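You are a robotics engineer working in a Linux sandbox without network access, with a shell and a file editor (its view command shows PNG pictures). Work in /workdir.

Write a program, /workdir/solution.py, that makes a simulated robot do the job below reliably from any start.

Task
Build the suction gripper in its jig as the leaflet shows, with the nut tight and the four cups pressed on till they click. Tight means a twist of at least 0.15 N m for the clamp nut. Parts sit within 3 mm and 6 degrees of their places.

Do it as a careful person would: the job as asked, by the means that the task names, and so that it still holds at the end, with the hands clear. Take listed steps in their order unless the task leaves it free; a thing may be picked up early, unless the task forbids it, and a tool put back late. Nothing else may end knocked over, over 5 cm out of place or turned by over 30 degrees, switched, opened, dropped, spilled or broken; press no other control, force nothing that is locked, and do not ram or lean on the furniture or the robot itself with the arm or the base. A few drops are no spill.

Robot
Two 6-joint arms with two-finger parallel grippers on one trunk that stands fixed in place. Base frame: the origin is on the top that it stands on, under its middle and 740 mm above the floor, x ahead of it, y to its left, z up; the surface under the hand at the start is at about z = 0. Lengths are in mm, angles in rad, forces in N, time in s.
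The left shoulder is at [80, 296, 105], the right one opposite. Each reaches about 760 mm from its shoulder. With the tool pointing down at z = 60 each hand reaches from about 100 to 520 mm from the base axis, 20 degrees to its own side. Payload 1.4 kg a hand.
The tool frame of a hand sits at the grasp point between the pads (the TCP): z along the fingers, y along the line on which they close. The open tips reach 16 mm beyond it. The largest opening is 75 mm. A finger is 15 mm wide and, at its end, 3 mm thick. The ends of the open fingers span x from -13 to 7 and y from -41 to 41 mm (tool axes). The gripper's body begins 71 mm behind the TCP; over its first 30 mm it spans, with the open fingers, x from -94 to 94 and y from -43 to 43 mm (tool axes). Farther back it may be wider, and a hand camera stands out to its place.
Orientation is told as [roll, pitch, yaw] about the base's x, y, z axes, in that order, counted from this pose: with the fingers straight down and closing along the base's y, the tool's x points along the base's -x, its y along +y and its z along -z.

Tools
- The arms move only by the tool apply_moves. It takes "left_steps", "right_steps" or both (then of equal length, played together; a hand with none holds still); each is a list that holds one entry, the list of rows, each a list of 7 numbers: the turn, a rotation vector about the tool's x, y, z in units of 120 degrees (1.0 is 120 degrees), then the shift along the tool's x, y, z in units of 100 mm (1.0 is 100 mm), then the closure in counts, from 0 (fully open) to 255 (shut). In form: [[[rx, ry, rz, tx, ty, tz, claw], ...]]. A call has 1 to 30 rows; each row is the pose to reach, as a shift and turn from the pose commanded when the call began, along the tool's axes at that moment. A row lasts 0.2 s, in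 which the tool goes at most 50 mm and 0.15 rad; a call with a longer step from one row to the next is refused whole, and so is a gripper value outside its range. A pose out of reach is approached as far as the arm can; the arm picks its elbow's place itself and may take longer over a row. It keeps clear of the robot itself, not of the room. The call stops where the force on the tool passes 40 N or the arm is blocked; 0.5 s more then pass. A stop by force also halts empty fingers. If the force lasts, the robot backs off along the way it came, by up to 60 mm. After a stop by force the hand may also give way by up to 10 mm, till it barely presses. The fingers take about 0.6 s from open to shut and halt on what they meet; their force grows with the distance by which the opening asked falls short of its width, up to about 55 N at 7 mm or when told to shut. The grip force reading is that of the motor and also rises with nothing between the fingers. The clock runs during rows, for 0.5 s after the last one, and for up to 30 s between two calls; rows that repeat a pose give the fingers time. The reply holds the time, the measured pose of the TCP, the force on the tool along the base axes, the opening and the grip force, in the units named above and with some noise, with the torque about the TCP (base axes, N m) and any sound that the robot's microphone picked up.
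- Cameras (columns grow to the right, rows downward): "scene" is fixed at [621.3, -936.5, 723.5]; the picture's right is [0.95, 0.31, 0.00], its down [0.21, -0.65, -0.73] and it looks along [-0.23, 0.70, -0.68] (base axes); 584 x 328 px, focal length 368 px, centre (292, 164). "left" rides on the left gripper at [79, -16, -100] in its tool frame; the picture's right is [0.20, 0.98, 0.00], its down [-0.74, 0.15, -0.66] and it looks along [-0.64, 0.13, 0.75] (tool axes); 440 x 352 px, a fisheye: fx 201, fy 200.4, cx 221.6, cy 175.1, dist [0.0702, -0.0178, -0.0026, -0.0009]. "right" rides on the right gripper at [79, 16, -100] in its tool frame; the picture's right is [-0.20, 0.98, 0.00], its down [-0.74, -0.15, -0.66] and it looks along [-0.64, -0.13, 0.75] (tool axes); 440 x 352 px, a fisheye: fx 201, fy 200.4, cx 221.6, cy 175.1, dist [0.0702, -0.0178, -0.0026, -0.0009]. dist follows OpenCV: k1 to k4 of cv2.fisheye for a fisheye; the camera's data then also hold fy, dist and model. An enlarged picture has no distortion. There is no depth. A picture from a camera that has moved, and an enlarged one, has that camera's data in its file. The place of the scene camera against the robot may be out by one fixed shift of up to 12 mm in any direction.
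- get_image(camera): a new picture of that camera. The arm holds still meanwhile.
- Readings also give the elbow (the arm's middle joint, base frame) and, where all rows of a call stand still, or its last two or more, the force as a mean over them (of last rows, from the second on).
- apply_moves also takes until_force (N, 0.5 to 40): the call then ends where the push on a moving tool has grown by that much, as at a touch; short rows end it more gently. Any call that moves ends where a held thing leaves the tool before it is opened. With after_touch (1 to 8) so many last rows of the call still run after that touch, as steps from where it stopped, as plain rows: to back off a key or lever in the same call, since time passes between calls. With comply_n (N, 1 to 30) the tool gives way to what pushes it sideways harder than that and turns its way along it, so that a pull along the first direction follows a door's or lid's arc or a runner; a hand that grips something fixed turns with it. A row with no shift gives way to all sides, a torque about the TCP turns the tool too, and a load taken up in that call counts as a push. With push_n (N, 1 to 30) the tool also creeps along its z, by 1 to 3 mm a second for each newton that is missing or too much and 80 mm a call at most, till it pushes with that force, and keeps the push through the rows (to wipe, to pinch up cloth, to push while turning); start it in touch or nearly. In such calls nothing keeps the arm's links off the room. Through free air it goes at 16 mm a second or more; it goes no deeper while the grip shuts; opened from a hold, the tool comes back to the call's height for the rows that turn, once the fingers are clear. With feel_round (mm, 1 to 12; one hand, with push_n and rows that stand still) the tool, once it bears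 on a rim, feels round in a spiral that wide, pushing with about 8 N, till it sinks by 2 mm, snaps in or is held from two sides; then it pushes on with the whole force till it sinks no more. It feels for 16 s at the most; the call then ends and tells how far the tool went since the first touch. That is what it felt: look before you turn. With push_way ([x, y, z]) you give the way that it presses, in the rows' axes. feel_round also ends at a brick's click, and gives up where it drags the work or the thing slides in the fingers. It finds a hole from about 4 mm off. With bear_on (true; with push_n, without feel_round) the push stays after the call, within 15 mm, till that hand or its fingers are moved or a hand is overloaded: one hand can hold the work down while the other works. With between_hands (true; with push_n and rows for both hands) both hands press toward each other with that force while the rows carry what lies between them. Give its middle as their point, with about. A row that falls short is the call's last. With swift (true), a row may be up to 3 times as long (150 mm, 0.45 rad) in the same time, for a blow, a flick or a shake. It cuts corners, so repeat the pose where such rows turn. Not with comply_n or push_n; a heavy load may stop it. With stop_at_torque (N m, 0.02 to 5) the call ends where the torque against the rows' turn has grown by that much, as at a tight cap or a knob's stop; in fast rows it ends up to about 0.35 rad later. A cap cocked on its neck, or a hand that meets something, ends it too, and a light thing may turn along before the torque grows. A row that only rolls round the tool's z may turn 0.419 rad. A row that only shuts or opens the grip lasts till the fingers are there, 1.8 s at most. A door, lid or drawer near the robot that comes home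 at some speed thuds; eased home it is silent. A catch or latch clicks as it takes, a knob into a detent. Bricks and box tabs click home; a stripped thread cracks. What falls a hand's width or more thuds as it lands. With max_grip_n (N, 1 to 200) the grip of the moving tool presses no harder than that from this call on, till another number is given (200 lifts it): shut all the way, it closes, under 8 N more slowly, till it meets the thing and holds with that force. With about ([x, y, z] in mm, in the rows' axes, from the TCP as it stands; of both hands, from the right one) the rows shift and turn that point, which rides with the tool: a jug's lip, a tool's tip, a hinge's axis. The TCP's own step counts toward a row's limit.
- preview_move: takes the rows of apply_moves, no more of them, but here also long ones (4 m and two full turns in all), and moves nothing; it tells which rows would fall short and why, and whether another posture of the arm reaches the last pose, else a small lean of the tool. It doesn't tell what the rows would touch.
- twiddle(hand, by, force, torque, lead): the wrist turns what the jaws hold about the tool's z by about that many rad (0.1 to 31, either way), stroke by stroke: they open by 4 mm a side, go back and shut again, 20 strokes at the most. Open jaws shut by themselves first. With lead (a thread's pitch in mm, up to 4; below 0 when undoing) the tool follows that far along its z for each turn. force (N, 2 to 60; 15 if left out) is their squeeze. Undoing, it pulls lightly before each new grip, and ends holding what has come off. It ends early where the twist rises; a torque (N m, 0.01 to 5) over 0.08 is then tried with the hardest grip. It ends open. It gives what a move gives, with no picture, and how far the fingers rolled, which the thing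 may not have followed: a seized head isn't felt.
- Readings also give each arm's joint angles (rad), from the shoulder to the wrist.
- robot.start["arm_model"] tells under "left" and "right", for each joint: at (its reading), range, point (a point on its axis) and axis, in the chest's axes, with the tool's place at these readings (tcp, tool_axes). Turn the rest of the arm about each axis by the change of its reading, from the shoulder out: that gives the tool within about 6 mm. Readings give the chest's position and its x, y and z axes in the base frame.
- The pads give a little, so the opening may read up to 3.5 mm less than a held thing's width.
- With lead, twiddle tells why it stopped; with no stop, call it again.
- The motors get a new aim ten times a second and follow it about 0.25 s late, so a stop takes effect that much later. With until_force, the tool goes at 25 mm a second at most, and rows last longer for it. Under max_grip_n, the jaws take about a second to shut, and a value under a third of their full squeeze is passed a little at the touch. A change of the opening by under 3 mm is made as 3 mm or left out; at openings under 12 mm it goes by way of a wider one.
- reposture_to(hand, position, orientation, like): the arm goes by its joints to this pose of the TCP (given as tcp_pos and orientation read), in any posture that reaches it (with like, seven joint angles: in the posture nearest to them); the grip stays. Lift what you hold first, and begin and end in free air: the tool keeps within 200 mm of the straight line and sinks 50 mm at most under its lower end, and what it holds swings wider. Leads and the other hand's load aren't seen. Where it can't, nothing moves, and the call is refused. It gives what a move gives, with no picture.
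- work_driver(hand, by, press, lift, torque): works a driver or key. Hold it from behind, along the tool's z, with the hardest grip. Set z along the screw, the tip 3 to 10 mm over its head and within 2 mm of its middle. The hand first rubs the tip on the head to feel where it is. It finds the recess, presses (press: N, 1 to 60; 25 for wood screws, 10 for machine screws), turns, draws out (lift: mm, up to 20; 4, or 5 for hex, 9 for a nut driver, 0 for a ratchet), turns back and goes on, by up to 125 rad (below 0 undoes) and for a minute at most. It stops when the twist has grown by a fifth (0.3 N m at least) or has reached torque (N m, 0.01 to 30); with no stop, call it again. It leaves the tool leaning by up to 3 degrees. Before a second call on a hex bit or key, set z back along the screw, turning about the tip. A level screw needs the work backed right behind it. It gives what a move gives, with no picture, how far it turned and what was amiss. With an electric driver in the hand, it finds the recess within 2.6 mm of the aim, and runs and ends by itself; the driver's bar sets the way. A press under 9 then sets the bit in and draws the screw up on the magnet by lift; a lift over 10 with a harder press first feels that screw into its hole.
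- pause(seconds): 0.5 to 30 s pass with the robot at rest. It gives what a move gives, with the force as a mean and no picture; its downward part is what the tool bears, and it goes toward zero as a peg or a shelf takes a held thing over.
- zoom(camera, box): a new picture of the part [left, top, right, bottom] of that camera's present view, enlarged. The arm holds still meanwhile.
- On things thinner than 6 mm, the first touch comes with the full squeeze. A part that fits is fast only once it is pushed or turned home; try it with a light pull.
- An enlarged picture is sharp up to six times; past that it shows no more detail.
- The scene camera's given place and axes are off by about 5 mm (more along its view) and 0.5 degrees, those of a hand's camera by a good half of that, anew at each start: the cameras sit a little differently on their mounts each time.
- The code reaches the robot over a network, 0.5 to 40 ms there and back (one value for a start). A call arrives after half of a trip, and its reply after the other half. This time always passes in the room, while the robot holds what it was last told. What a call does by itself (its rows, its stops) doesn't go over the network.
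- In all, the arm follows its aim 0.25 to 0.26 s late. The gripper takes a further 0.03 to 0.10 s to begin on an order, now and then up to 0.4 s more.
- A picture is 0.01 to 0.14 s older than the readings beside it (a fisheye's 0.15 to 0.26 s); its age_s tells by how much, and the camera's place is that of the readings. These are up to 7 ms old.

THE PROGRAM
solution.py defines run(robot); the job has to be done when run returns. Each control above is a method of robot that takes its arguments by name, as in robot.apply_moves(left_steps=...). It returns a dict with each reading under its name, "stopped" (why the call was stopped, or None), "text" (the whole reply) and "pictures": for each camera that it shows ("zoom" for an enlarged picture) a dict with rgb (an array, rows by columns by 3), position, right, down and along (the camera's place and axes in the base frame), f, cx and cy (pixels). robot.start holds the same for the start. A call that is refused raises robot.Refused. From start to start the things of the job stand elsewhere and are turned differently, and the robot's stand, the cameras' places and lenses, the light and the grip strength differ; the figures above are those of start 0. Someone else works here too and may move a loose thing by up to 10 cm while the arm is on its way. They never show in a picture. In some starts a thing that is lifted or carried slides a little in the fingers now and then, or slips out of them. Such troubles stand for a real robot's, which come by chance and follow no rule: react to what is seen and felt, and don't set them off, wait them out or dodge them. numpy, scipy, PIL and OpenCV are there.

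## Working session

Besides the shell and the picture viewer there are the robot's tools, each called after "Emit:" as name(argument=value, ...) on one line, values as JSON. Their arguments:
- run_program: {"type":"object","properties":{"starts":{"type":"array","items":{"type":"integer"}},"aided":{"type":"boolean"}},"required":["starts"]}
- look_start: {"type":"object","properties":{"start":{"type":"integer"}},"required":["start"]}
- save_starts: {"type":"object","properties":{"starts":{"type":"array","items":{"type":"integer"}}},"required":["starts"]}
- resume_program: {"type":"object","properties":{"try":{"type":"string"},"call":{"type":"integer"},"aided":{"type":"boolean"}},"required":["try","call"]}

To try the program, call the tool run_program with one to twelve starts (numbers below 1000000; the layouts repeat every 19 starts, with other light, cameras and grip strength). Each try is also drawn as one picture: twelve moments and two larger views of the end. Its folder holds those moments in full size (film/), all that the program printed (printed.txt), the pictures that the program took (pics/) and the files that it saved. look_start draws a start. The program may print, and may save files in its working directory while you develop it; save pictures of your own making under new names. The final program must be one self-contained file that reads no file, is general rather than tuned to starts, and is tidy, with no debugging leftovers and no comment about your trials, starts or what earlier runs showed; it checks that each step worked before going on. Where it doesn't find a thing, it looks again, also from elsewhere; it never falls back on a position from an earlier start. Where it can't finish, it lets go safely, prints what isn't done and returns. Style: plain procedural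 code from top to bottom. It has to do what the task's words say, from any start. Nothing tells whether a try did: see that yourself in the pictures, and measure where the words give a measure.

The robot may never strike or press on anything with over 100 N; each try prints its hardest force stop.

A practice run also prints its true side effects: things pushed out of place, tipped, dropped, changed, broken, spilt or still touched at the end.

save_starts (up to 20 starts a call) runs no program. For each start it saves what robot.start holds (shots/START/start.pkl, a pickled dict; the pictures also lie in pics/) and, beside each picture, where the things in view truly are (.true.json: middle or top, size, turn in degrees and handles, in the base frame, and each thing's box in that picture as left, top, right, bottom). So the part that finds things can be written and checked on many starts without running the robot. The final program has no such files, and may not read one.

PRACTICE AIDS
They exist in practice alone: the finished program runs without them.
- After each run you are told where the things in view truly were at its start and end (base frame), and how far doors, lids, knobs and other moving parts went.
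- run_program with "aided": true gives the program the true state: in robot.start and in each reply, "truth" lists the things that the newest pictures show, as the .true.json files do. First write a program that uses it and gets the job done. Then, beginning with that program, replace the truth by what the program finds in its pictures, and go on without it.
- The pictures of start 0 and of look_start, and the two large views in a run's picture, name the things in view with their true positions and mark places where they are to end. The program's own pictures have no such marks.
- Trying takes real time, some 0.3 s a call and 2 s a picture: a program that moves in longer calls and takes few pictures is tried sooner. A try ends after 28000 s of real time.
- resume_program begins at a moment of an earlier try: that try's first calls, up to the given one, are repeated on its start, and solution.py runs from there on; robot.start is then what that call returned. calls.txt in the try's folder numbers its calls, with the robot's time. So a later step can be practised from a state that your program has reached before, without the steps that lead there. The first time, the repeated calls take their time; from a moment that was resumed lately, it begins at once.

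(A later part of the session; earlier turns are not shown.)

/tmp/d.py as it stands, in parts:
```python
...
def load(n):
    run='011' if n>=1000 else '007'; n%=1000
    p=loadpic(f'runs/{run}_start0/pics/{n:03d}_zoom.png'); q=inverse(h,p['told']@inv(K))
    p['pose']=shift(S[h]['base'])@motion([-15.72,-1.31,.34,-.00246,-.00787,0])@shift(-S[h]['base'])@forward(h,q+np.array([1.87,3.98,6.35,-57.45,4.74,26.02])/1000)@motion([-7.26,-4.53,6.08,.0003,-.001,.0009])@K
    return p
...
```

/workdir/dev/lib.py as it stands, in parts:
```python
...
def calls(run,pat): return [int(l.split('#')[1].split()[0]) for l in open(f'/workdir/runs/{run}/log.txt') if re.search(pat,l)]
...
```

View /tmp/sheet_293.png

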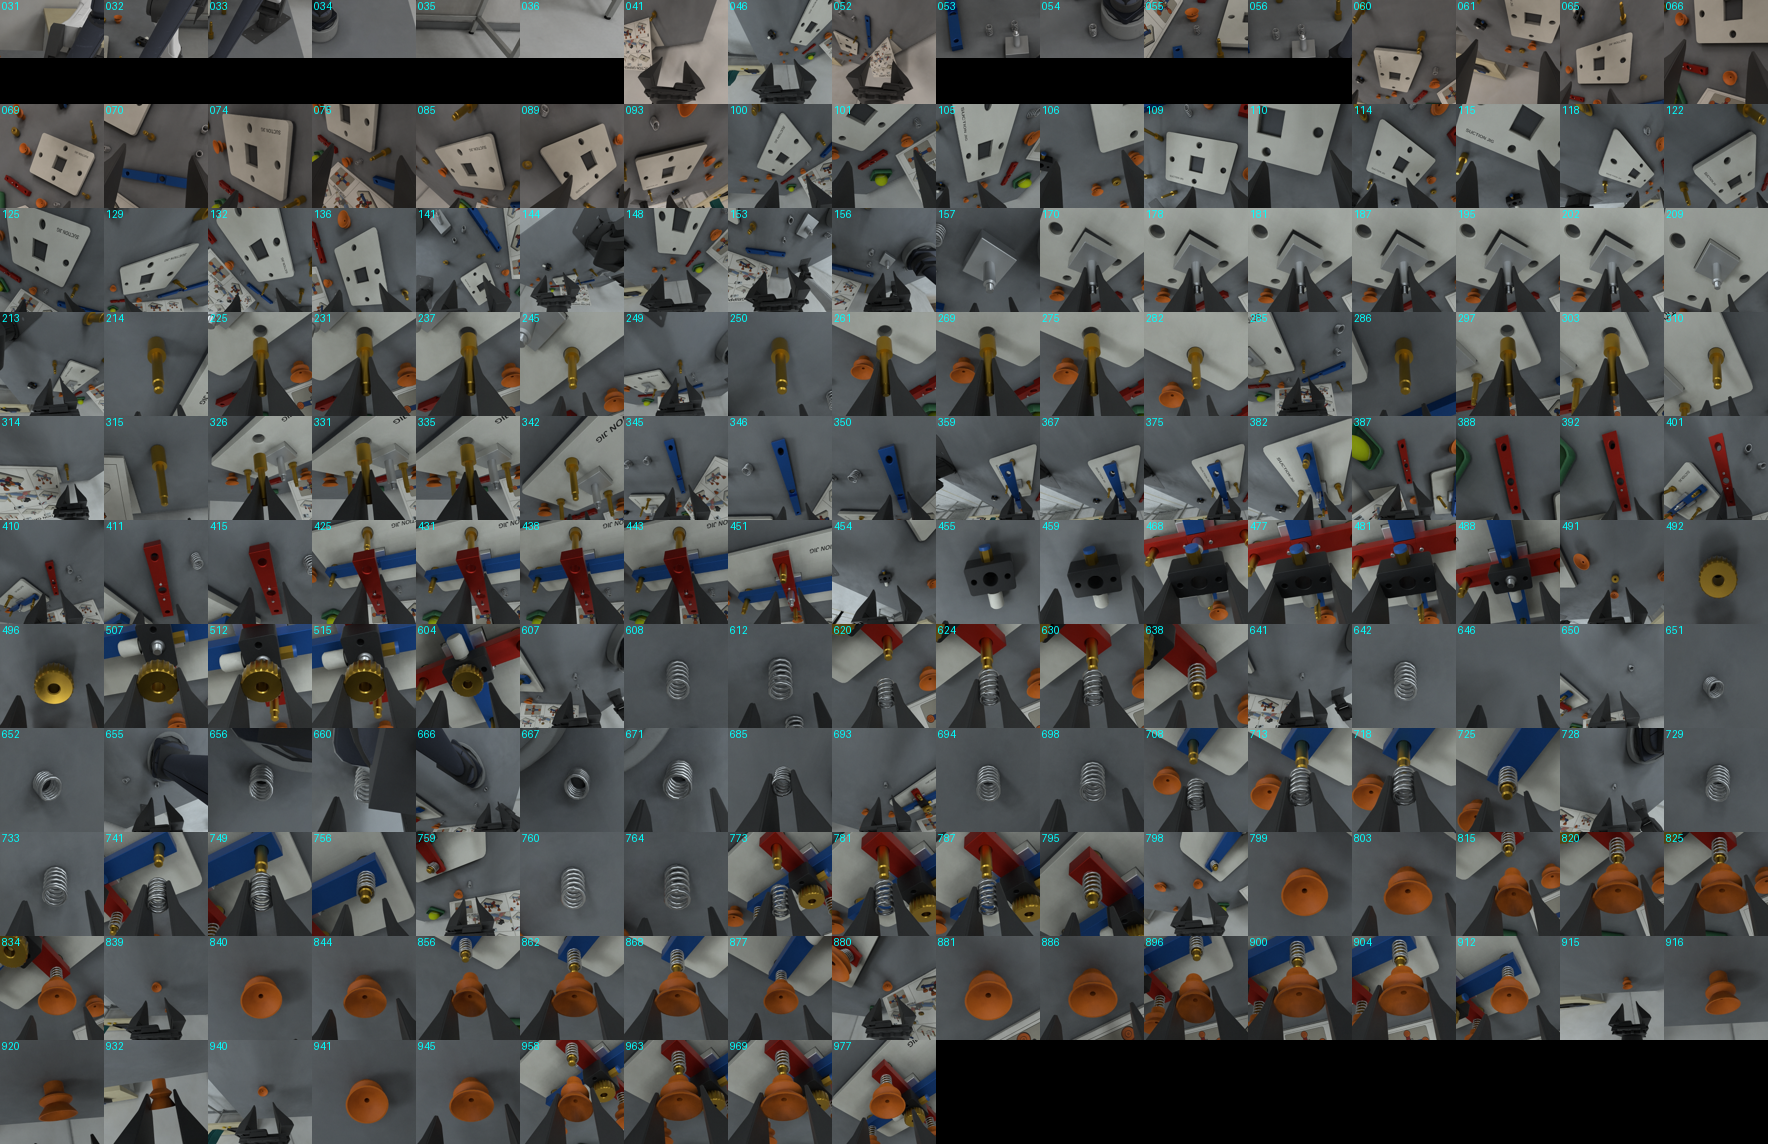

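View /tmp/sheet_302.png

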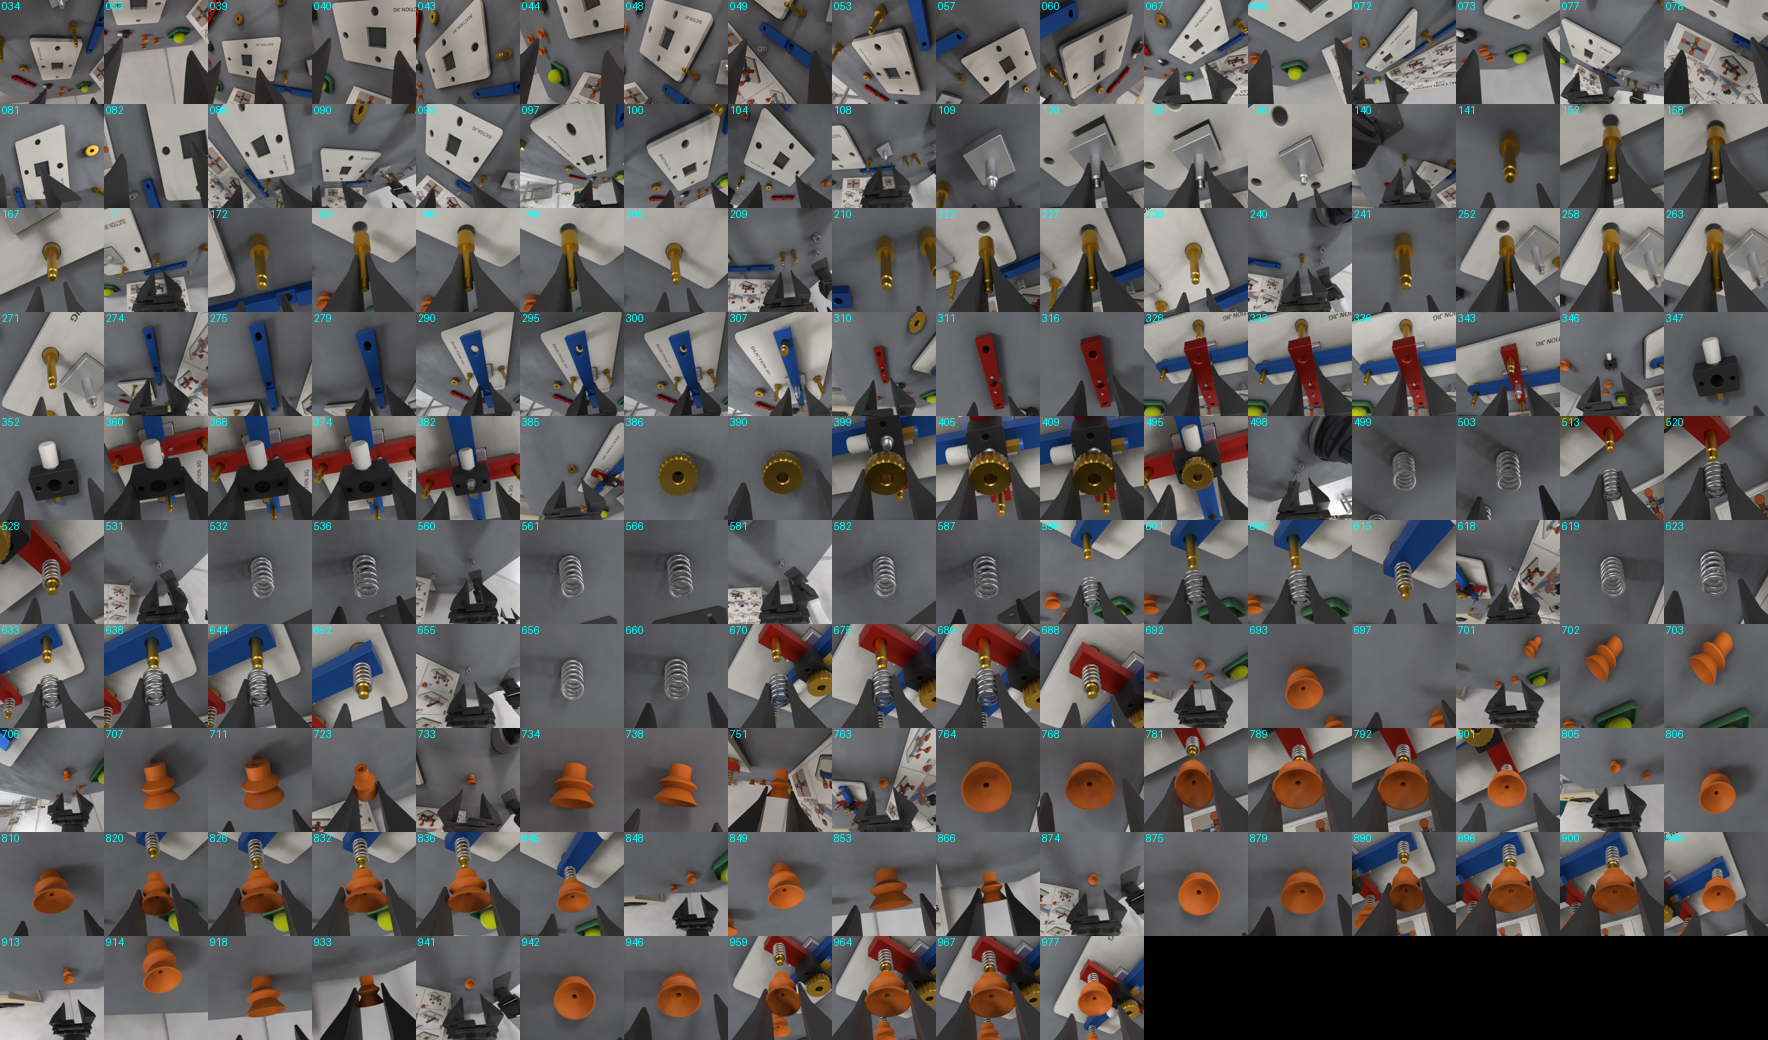

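View /tmp/sheet_301.png

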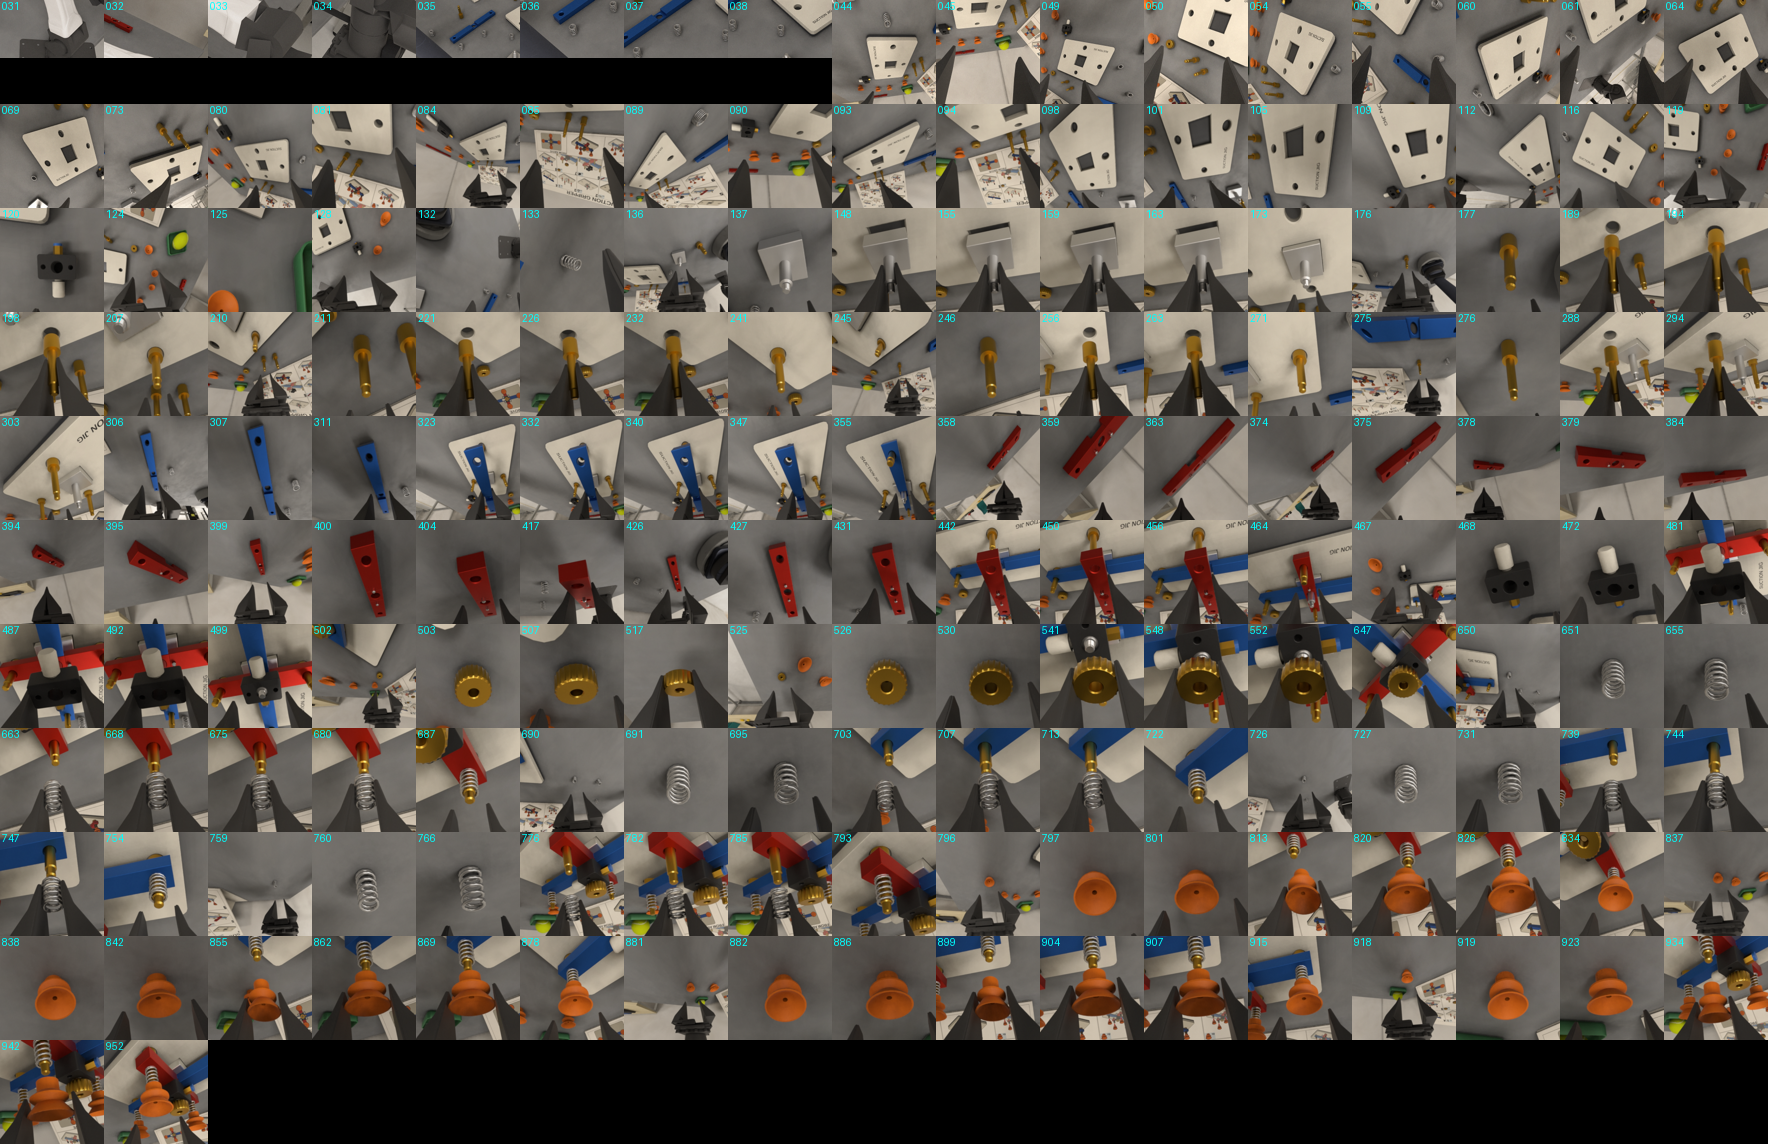

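```bash
cd /workdir && python3 - <<'E'
from PIL import Image, ImageDraw
import glob,os,sys
def sheet(starts,out):
    T=74;C=26
    blocks=[]
    for s in starts:
        d=f'runs/056_start{s}'
        fs=sorted(glob.glob(d+'/pics/*.png'),key=lambda p:int(os.path.basename(p).split('_')[0]))
        fs=[f for f in fs if int(os.path.basename(f).split('_')[0])>100]
        R=(len(fs)+C-1)//C
        M=Image.new('RGB',(T*C,T*R+14))
        ImageDraw.Draw(M).text((2,1),f'START {s}',fill='yellow')
        for i,f in enumerate(fs):
            im=Image.open(f).convert('RGB'); im.thumbnail((T,T))
            ImageDraw.Draw(im).text((2,0),os.path.basename(f).split('_')[0],fill='cyan')
            M.paste(im,((i%C)*T,14+(i//C)*T))
        blocks.append(M)
    A=Image.new('RGB',(T*C,sum(b.height for b in blocks)));y=0
    for b in blocks: A.paste(b,(0,y)); y+=b.height
    A.save(out)
sheet((290,291,292),'/tmp/sA.png');sheet((294,296,297),'/tmp/sB.png');sheet((298,299,303),'/tmp/sC.png')
E
sed -n '495,548p' runs/056_start302/calls.txt | tr '\n' ';'
```

```text
495 831.2 s apply_moves;496 831.9 s reposture_to;497 833.0 s apply_moves;498 833.8 s reposture_to;499 834.9 s apply_moves;500 835.6 s reposture_to;501 836.7 s apply_moves;502 837.4 s reposture_to;503 838.3 s apply_moves;504 839.2 s apply_moves;505 841.2 s apply_moves;506 848.4 s apply_moves;507 849.4 s pause;508 849.4 s zoom;509 849.5 s zoom;510 850.7 s apply_moves;511 852.0 s apply_moves;512 852.7 s reposture_to;513 853.7 s pause;514 853.8 s zoom;515 854.6 s apply_moves;516 855.3 s reposture_to;517 856.3 s pause;518 857.1 s apply_moves;519 857.8 s reposture_to;520 858.5 s apply_moves;521 859.2 s reposture_to;522 859.9 s apply_moves;523 860.7 s reposture_to;524 861.4 s apply_moves;525 862.1 s reposture_to;526 864.2 s apply_moves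;527 872.8 s apply_moves;528 873.8 s pause;529 873.8 s zoom;530 874.0 s zoom;531 875.2 s apply_moves;532 877.0 s apply_moves;533 878.0 s pause;534 878.0 s zoom;535 879.4 s apply_moves;536 881.9 s apply_moves;537 884.4 s apply_moves;538 885.5 s apply_moves;539 886.4 s apply_moves;540 888.0 s apply_moves;541 894.7 s apply_moves;542 895.7 s pause;543 895.7 s zoom;544 897.3 s apply_moves;545 899.8 s apply_moves;546 902.3 s apply_moves;547 903.4 s pause;548 903.4 s zoom;
```

View /tmp/sA.png

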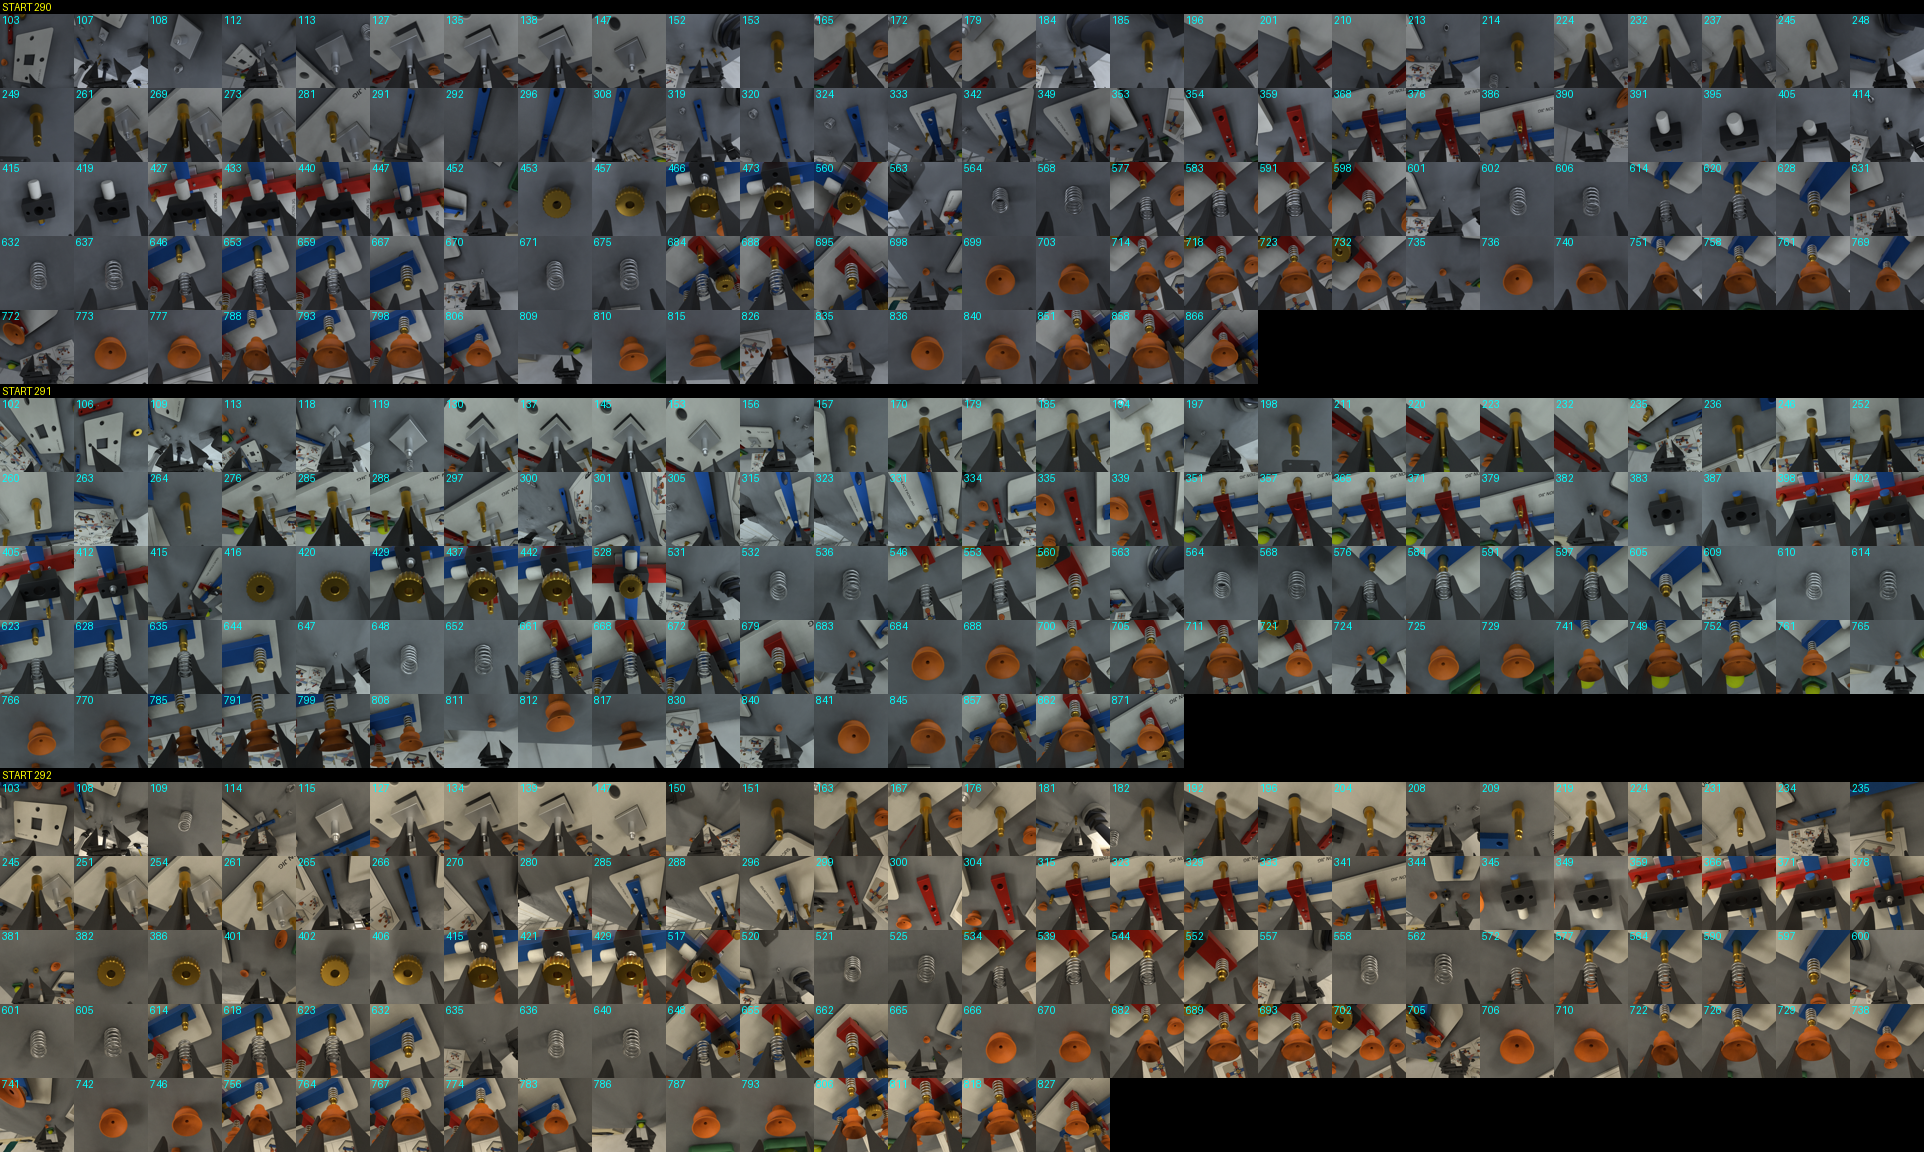

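View /tmp/sB.png

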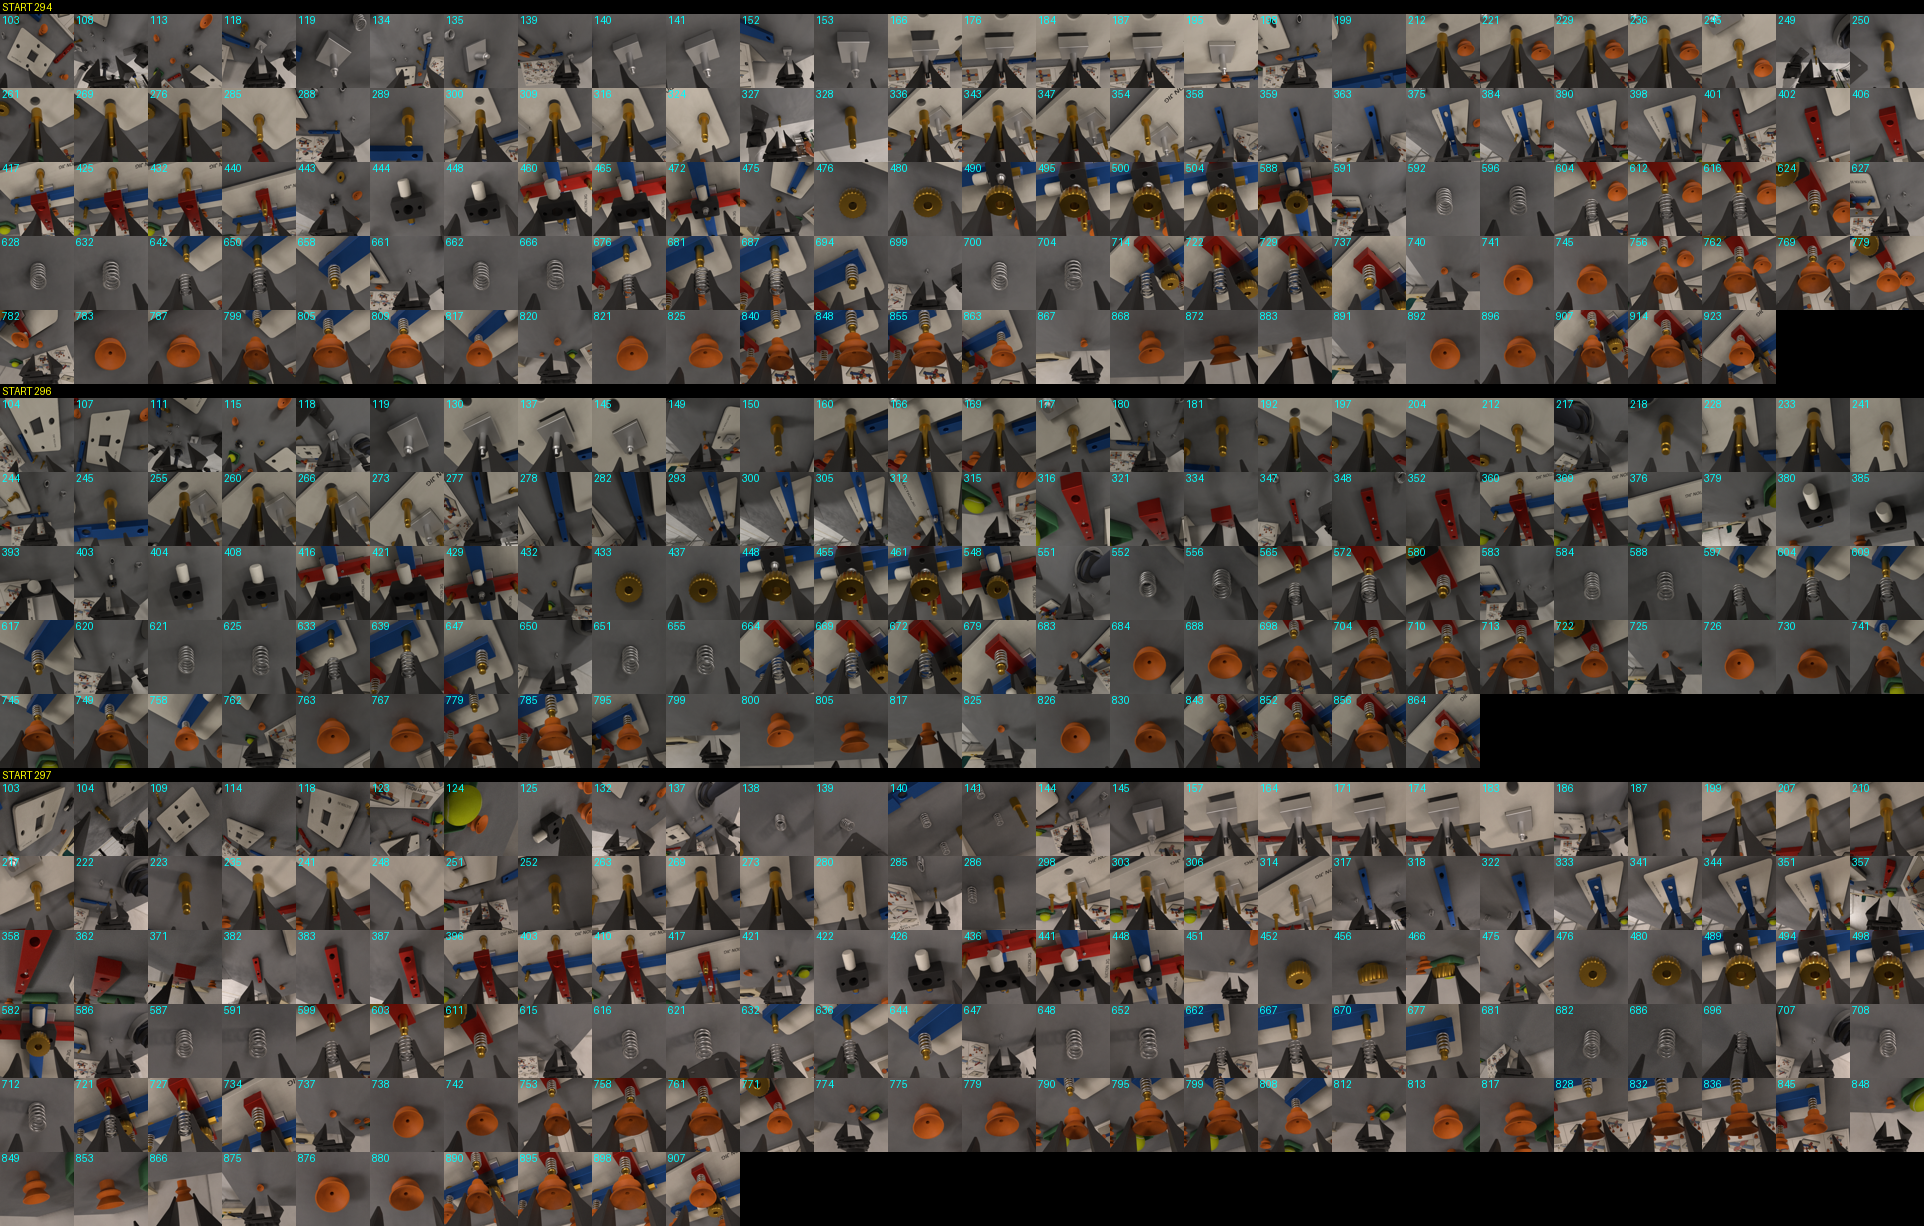

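View /tmp/sC.png

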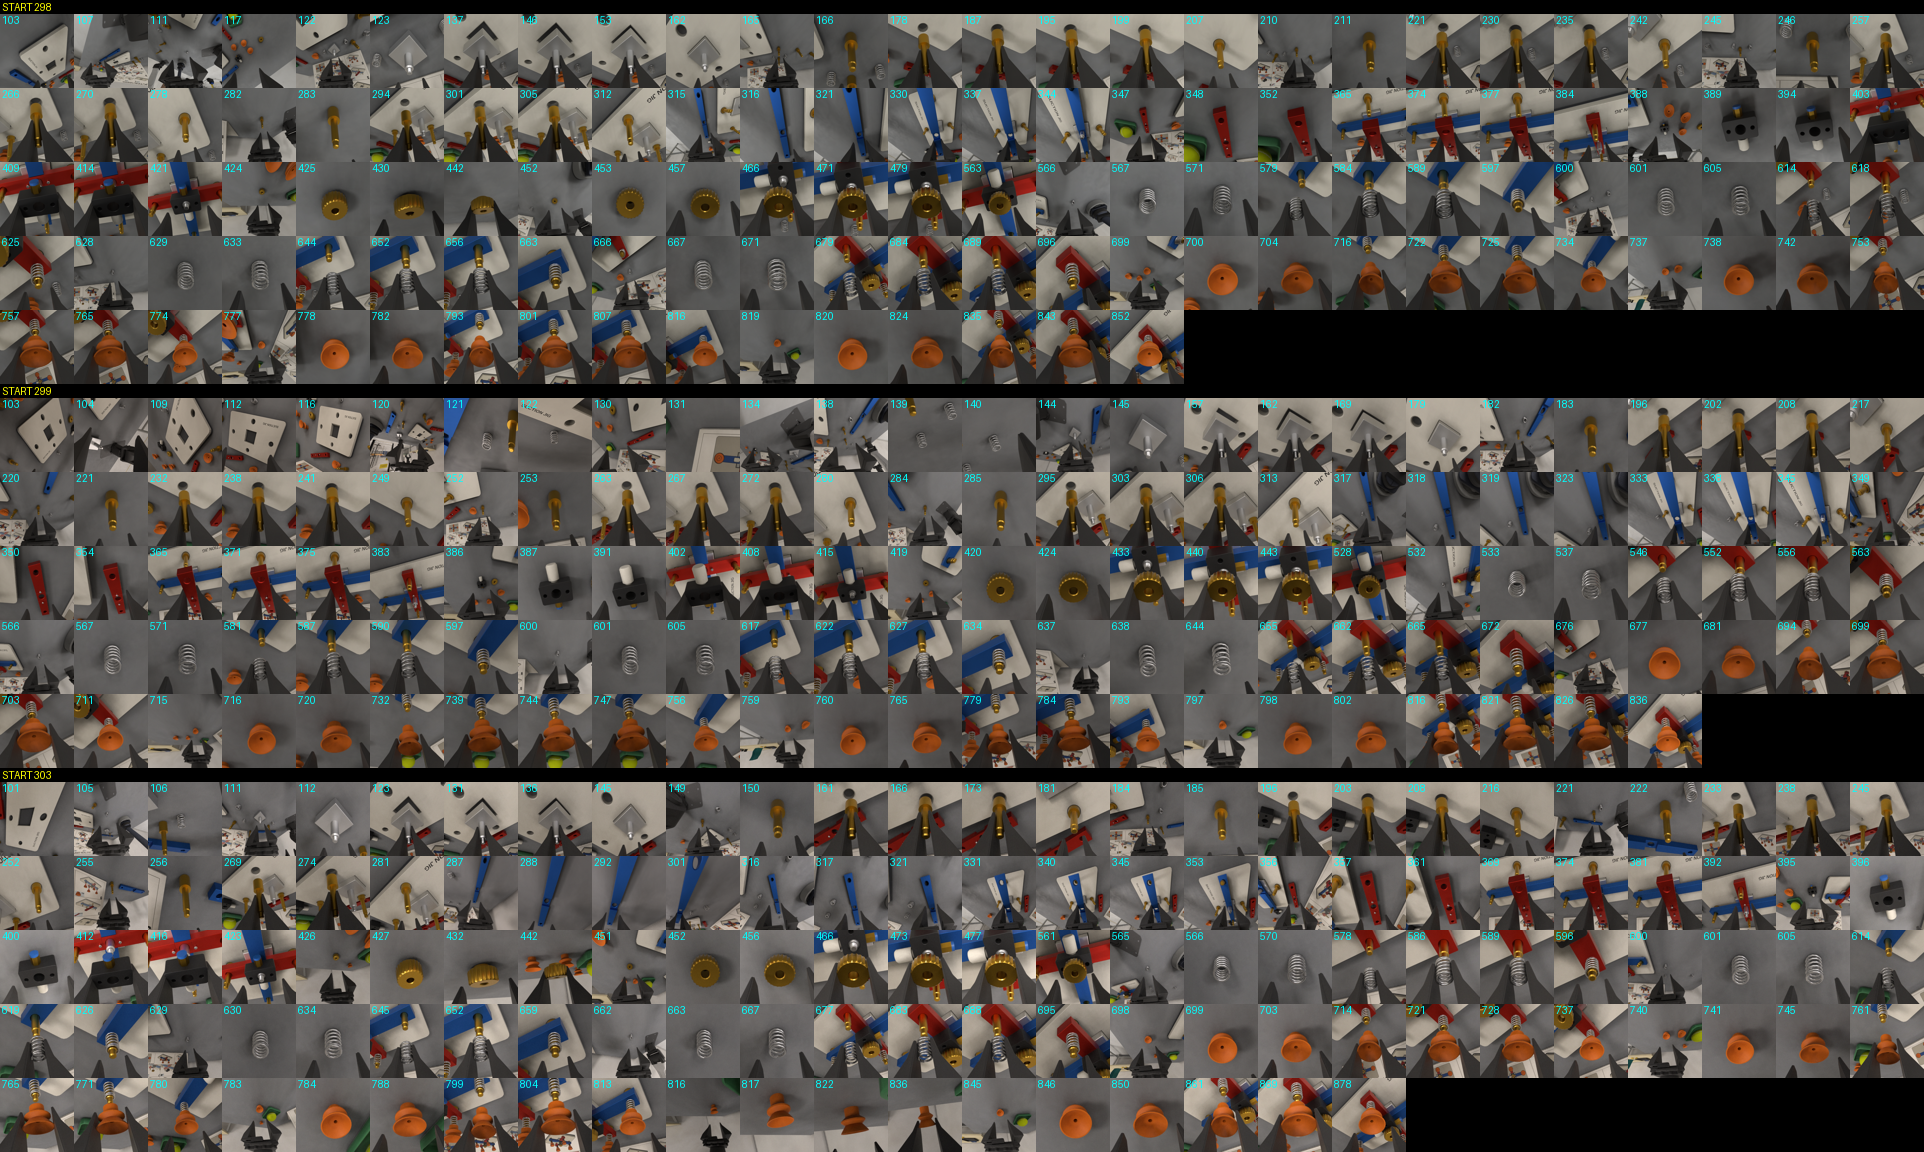

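```bash
cd /workdir && python3 - <<'E'
from PIL import Image, ImageDraw
import glob,os,json
rows=[(292,381,406),(294,118,153),(293,641,671),(302,692,738)]
T=200
M=Image.new('RGB',(T*10,T*5))
y=0
for s,a,b in rows:
    fs=sorted(glob.glob(f'runs/056_start{s}/pics/*.png'),key=lambda p:int(os.path.basename(p).split('_')[0]))
    fs=[f for f in fs if a<=int(os.path.basename(f).split('_')[0])<=b]
    for i,f in enumerate(fs):
        im=Image.open(f).convert('RGB'); im.thumbnail((T,T))
        j=json.load(open(f[:-4]+'.json'))
        ImageDraw.Draw(im).text((2,0),f'{s} '+os.path.basename(f).split('_')[0]+' '+str([round(v) for v in j['position']]),fill='cyan')
        M.paste(im,((i%10)*T,y+(i//10)*T))
    y+=T*((len(fs)+9)//10)
    if y>M.height-T and s!=302:
        N=Image.new('RGB',(M.width,M.height+2*T));N.paste(M,(0,0));M=N
M.crop((0,0,M.width,y)).save('/tmp/ev.png')
E
sed -n '355,380p' runs/056_start292/calls.txt | tr '\n' ';'; echo; sed -n '108,150p' runs/056_start294/calls.txt | tr '\n' ';'
```

```text
355 516.3 s apply_moves;356 517.4 s pause;357 517.4 s zoom;358 517.6 s zoom;359 519.1 s apply_moves;360 521.1 s apply_moves;361 522.1 s pause;362 522.1 s zoom;363 523.4 s apply_moves;364 525.9 s apply_moves;365 527.0 s apply_moves;366 528.5 s apply_moves;367 530.0 s apply_moves;368 536.2 s apply_moves;369 537.3 s pause;370 537.3 s zoom;371 539.0 s apply_moves;372 541.5 s apply_moves;373 544.1 s apply_moves;374 546.8 s apply_moves;375 547.9 s pause;376 547.9 s zoom;377 550.6 s apply_moves;378 553.2 s apply_moves;379 555.8 s apply_moves;380 558.3 s apply_moves;
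108 144.7 s apply_moves;109 145.7 s pause;110 147.0 s apply_moves;111 148.0 s apply_moves;112 152.3 s apply_moves;113 153.3 s pause;114 153.4 s zoom;115 154.7 s zoom;116 162.1 s apply_moves;117 163.1 s pause;118 163.1 s zoom;119 163.9 s zoom;120 166.7 s zoom;121 174.3 s apply_moves;122 178.7 s apply_moves;123 180.8 s apply_moves;124 181.8 s pause;125 186.6 s apply_moves;126 191.4 s apply_moves;127 192.4 s pause;128 193.4 s pause;129 193.5 s zoom;130 193.6 s zoom;131 195.1 s apply_moves;132 196.8 s apply_moves;133 199.6 s apply_moves;134 202.3 s apply_moves;135 203.2 s apply_moves;136 204.8 s apply_moves;137 205.8 s pause;138 206.8 s pause;139 211.2 s apply_moves;140 212.3 s pause;141 212.3 s zoom;142 214.0 s apply_moves;143 215.0 s pause;144 217.6 s apply_moves;145 220.1 s apply_moves;146 222.7 s apply_moves;147 225.2 s apply_moves;148 227.7 s apply_moves;149 228.8 s pause;150 228.8 s zoom;
```

View /tmp/ev.png

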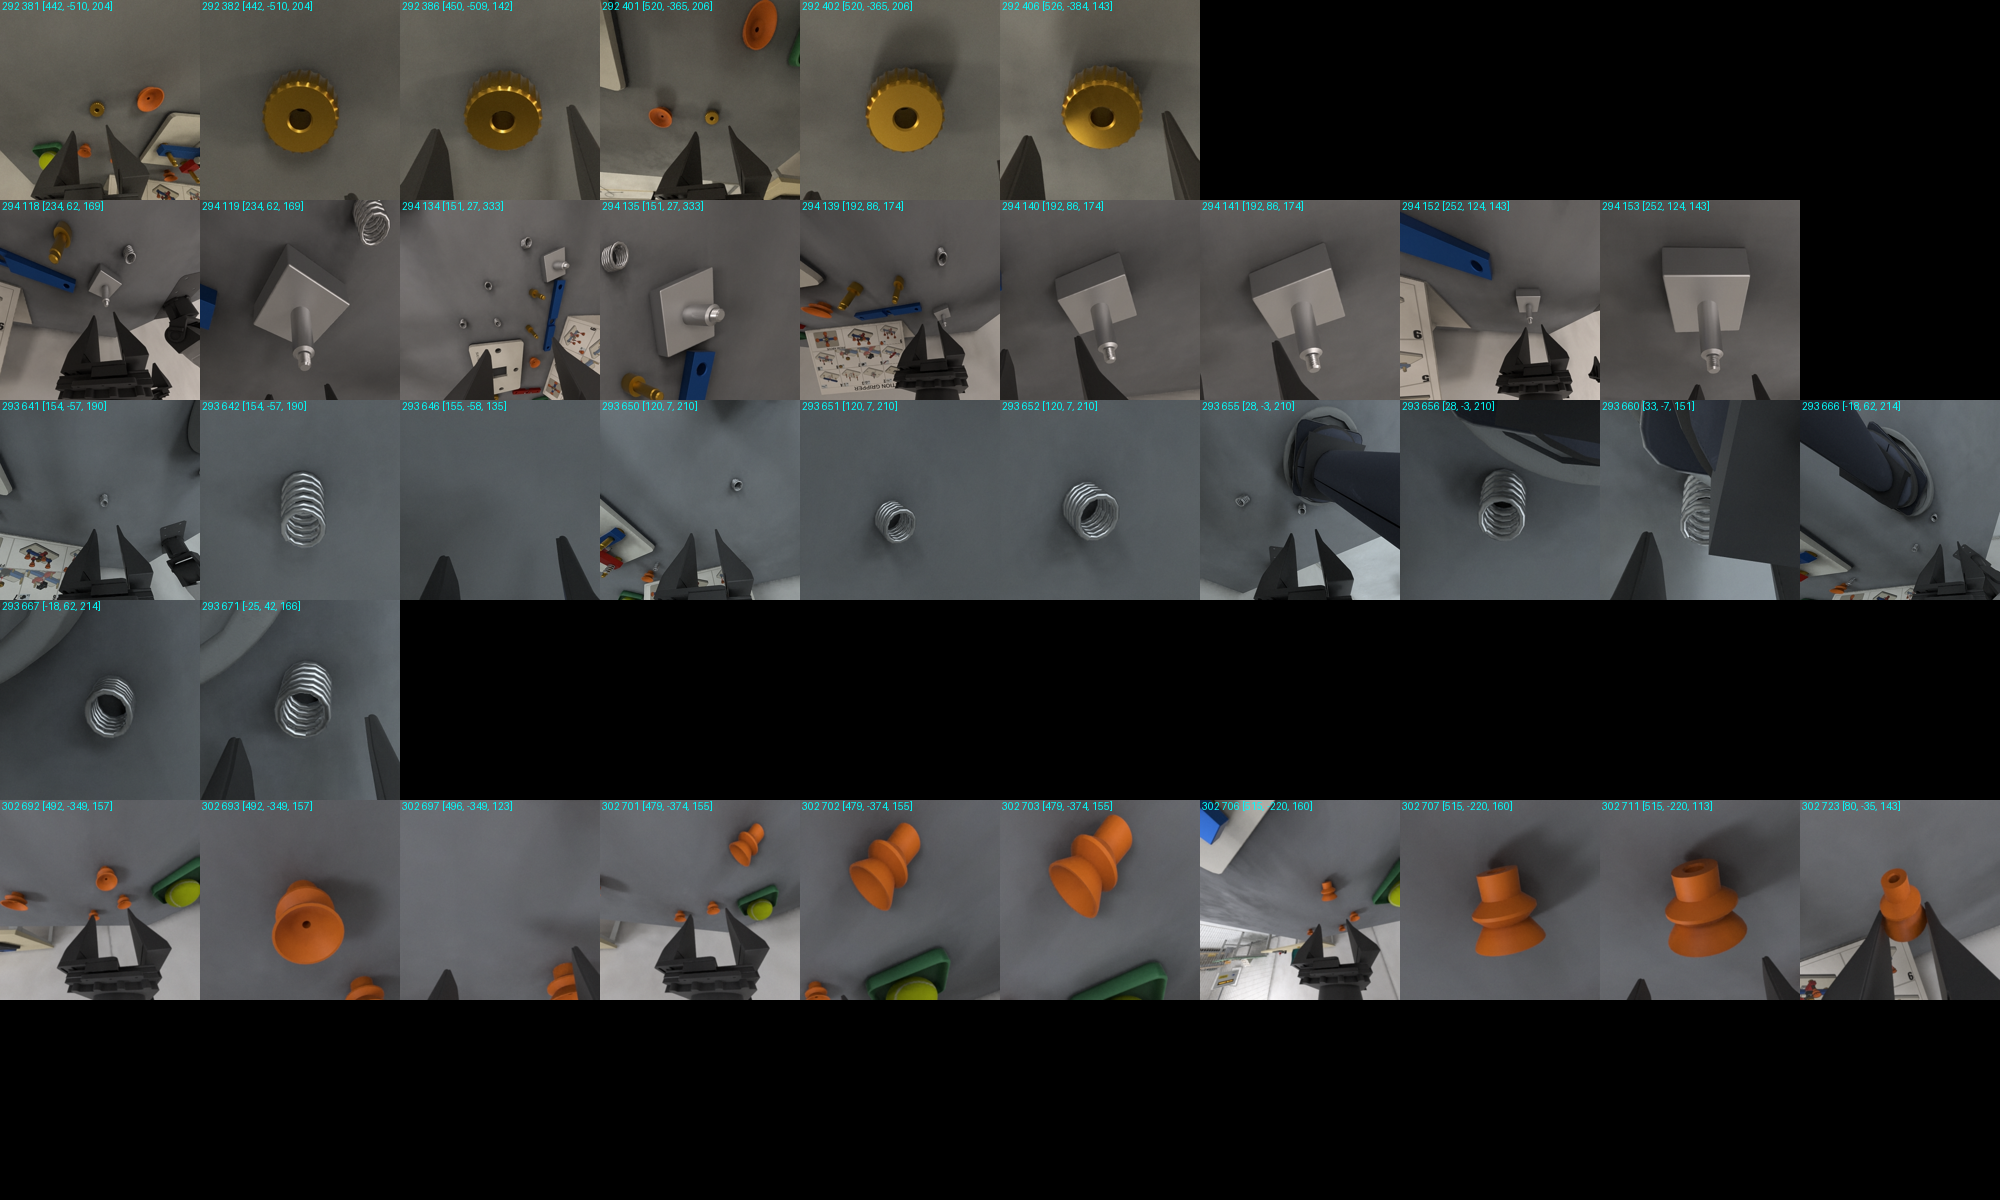

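```bash
cd /workdir && python3 - <<'E'
import glob,os
for s,a,b in ((292,382,406),(294,118,153),(298,425,457)):
    d=f'runs/056_start{s}'
    fs=sorted(int(os.path.basename(p).split('_')[0]) for p in glob.glob(d+'/pics/*.png'))
    L=[l.split() for l in open(d+'/calls.txt')]
    P=[i for i,l in enumerate(L) if l[3] in('zoom','get_image')]
    fs=fs[len(fs)-len(P):]
    m=dict(zip(fs,P))
    print(s,'; '.join(f'{l[0]} {l[1]} {l[3][:5]}' for l in L[m[a]:m[b]+1]))
E
grep -n "^def " src/80_job.py; sed -n '/^def fetch/,/^def build/p' solution.py | head -150
```

```text
292 339 488.4 zoom; 340 489.6 apply; 341 491.6 apply; 342 492.6 pause; 343 492.6 zoom; 344 493.9 apply; 345 496.4 apply; 346 499.0 apply; 347 500.1 apply; 348 501.4 apply; 349 503.0 apply; 350 503.9 apply; 351 505.5 apply; 352 506.8 apply; 353 508.8 apply; 354 512.8 apply; 355 516.3 apply; 356 517.4 pause; 357 517.4 zoom; 358 517.6 zoom; 359 519.1 apply; 360 521.1 apply; 361 522.1 pause; 362 522.1 zoom
294 100 132.6 zoom; 101 132.9 zoom; 102 134.2 apply; 103 135.9 apply; 104 138.4 apply; 105 139.8 apply; 106 140.7 apply; 107 142.2 apply; 108 144.7 apply; 109 145.7 pause; 110 147.0 apply; 111 148.0 apply; 112 152.3 apply; 113 153.3 pause; 114 153.4 zoom; 115 154.7 zoom; 116 162.1 apply; 117 163.1 pause; 118 163.1 zoom; 119 163.9 zoom; 120 166.7 zoom; 121 174.3 apply; 122 178.7 apply; 123 180.8 apply; 124 181.8 pause; 125 186.6 apply; 126 191.4 apply; 127 192.4 pause; 128 193.4 pause; 129 193.5 zoom; 130 193.6 zoom
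298 381 572.9 zoom; 382 574.1 apply; 383 576.1 apply; 384 577.1 pause; 385 577.1 zoom; 386 578.4 apply; 387 580.9 apply; 388 583.4 apply; 389 585.9 apply; 390 587.0 apply; 391 588.2 apply; 392 589.1 apply; 393 590.6 apply; 394 594.4 apply; 395 598.1 apply; 396 599.1 pause; 397 599.1 zoom; 398 600.9 apply; 399 601.9 pause; 400 603.4 apply; 401 604.4 apply; 402 605.7 apply; 403 606.4 repos; 404 609.6 apply; 405 610.6 pause; 406 610.6 zoom; 407 610.7 zoom; 408 612.2 apply; 409 614.1 apply; 410 615.1 pause; 411 615.1 zoom
5:def seats():
15:def fit_in(hand, seat):
34:def unload(hand):
49:def first_step(parts, seat):
54:def neighbours(part):
61:def bring(kind, seat):
91:def build(to_do):
103:def withdraw():
112:def run(robot):
```

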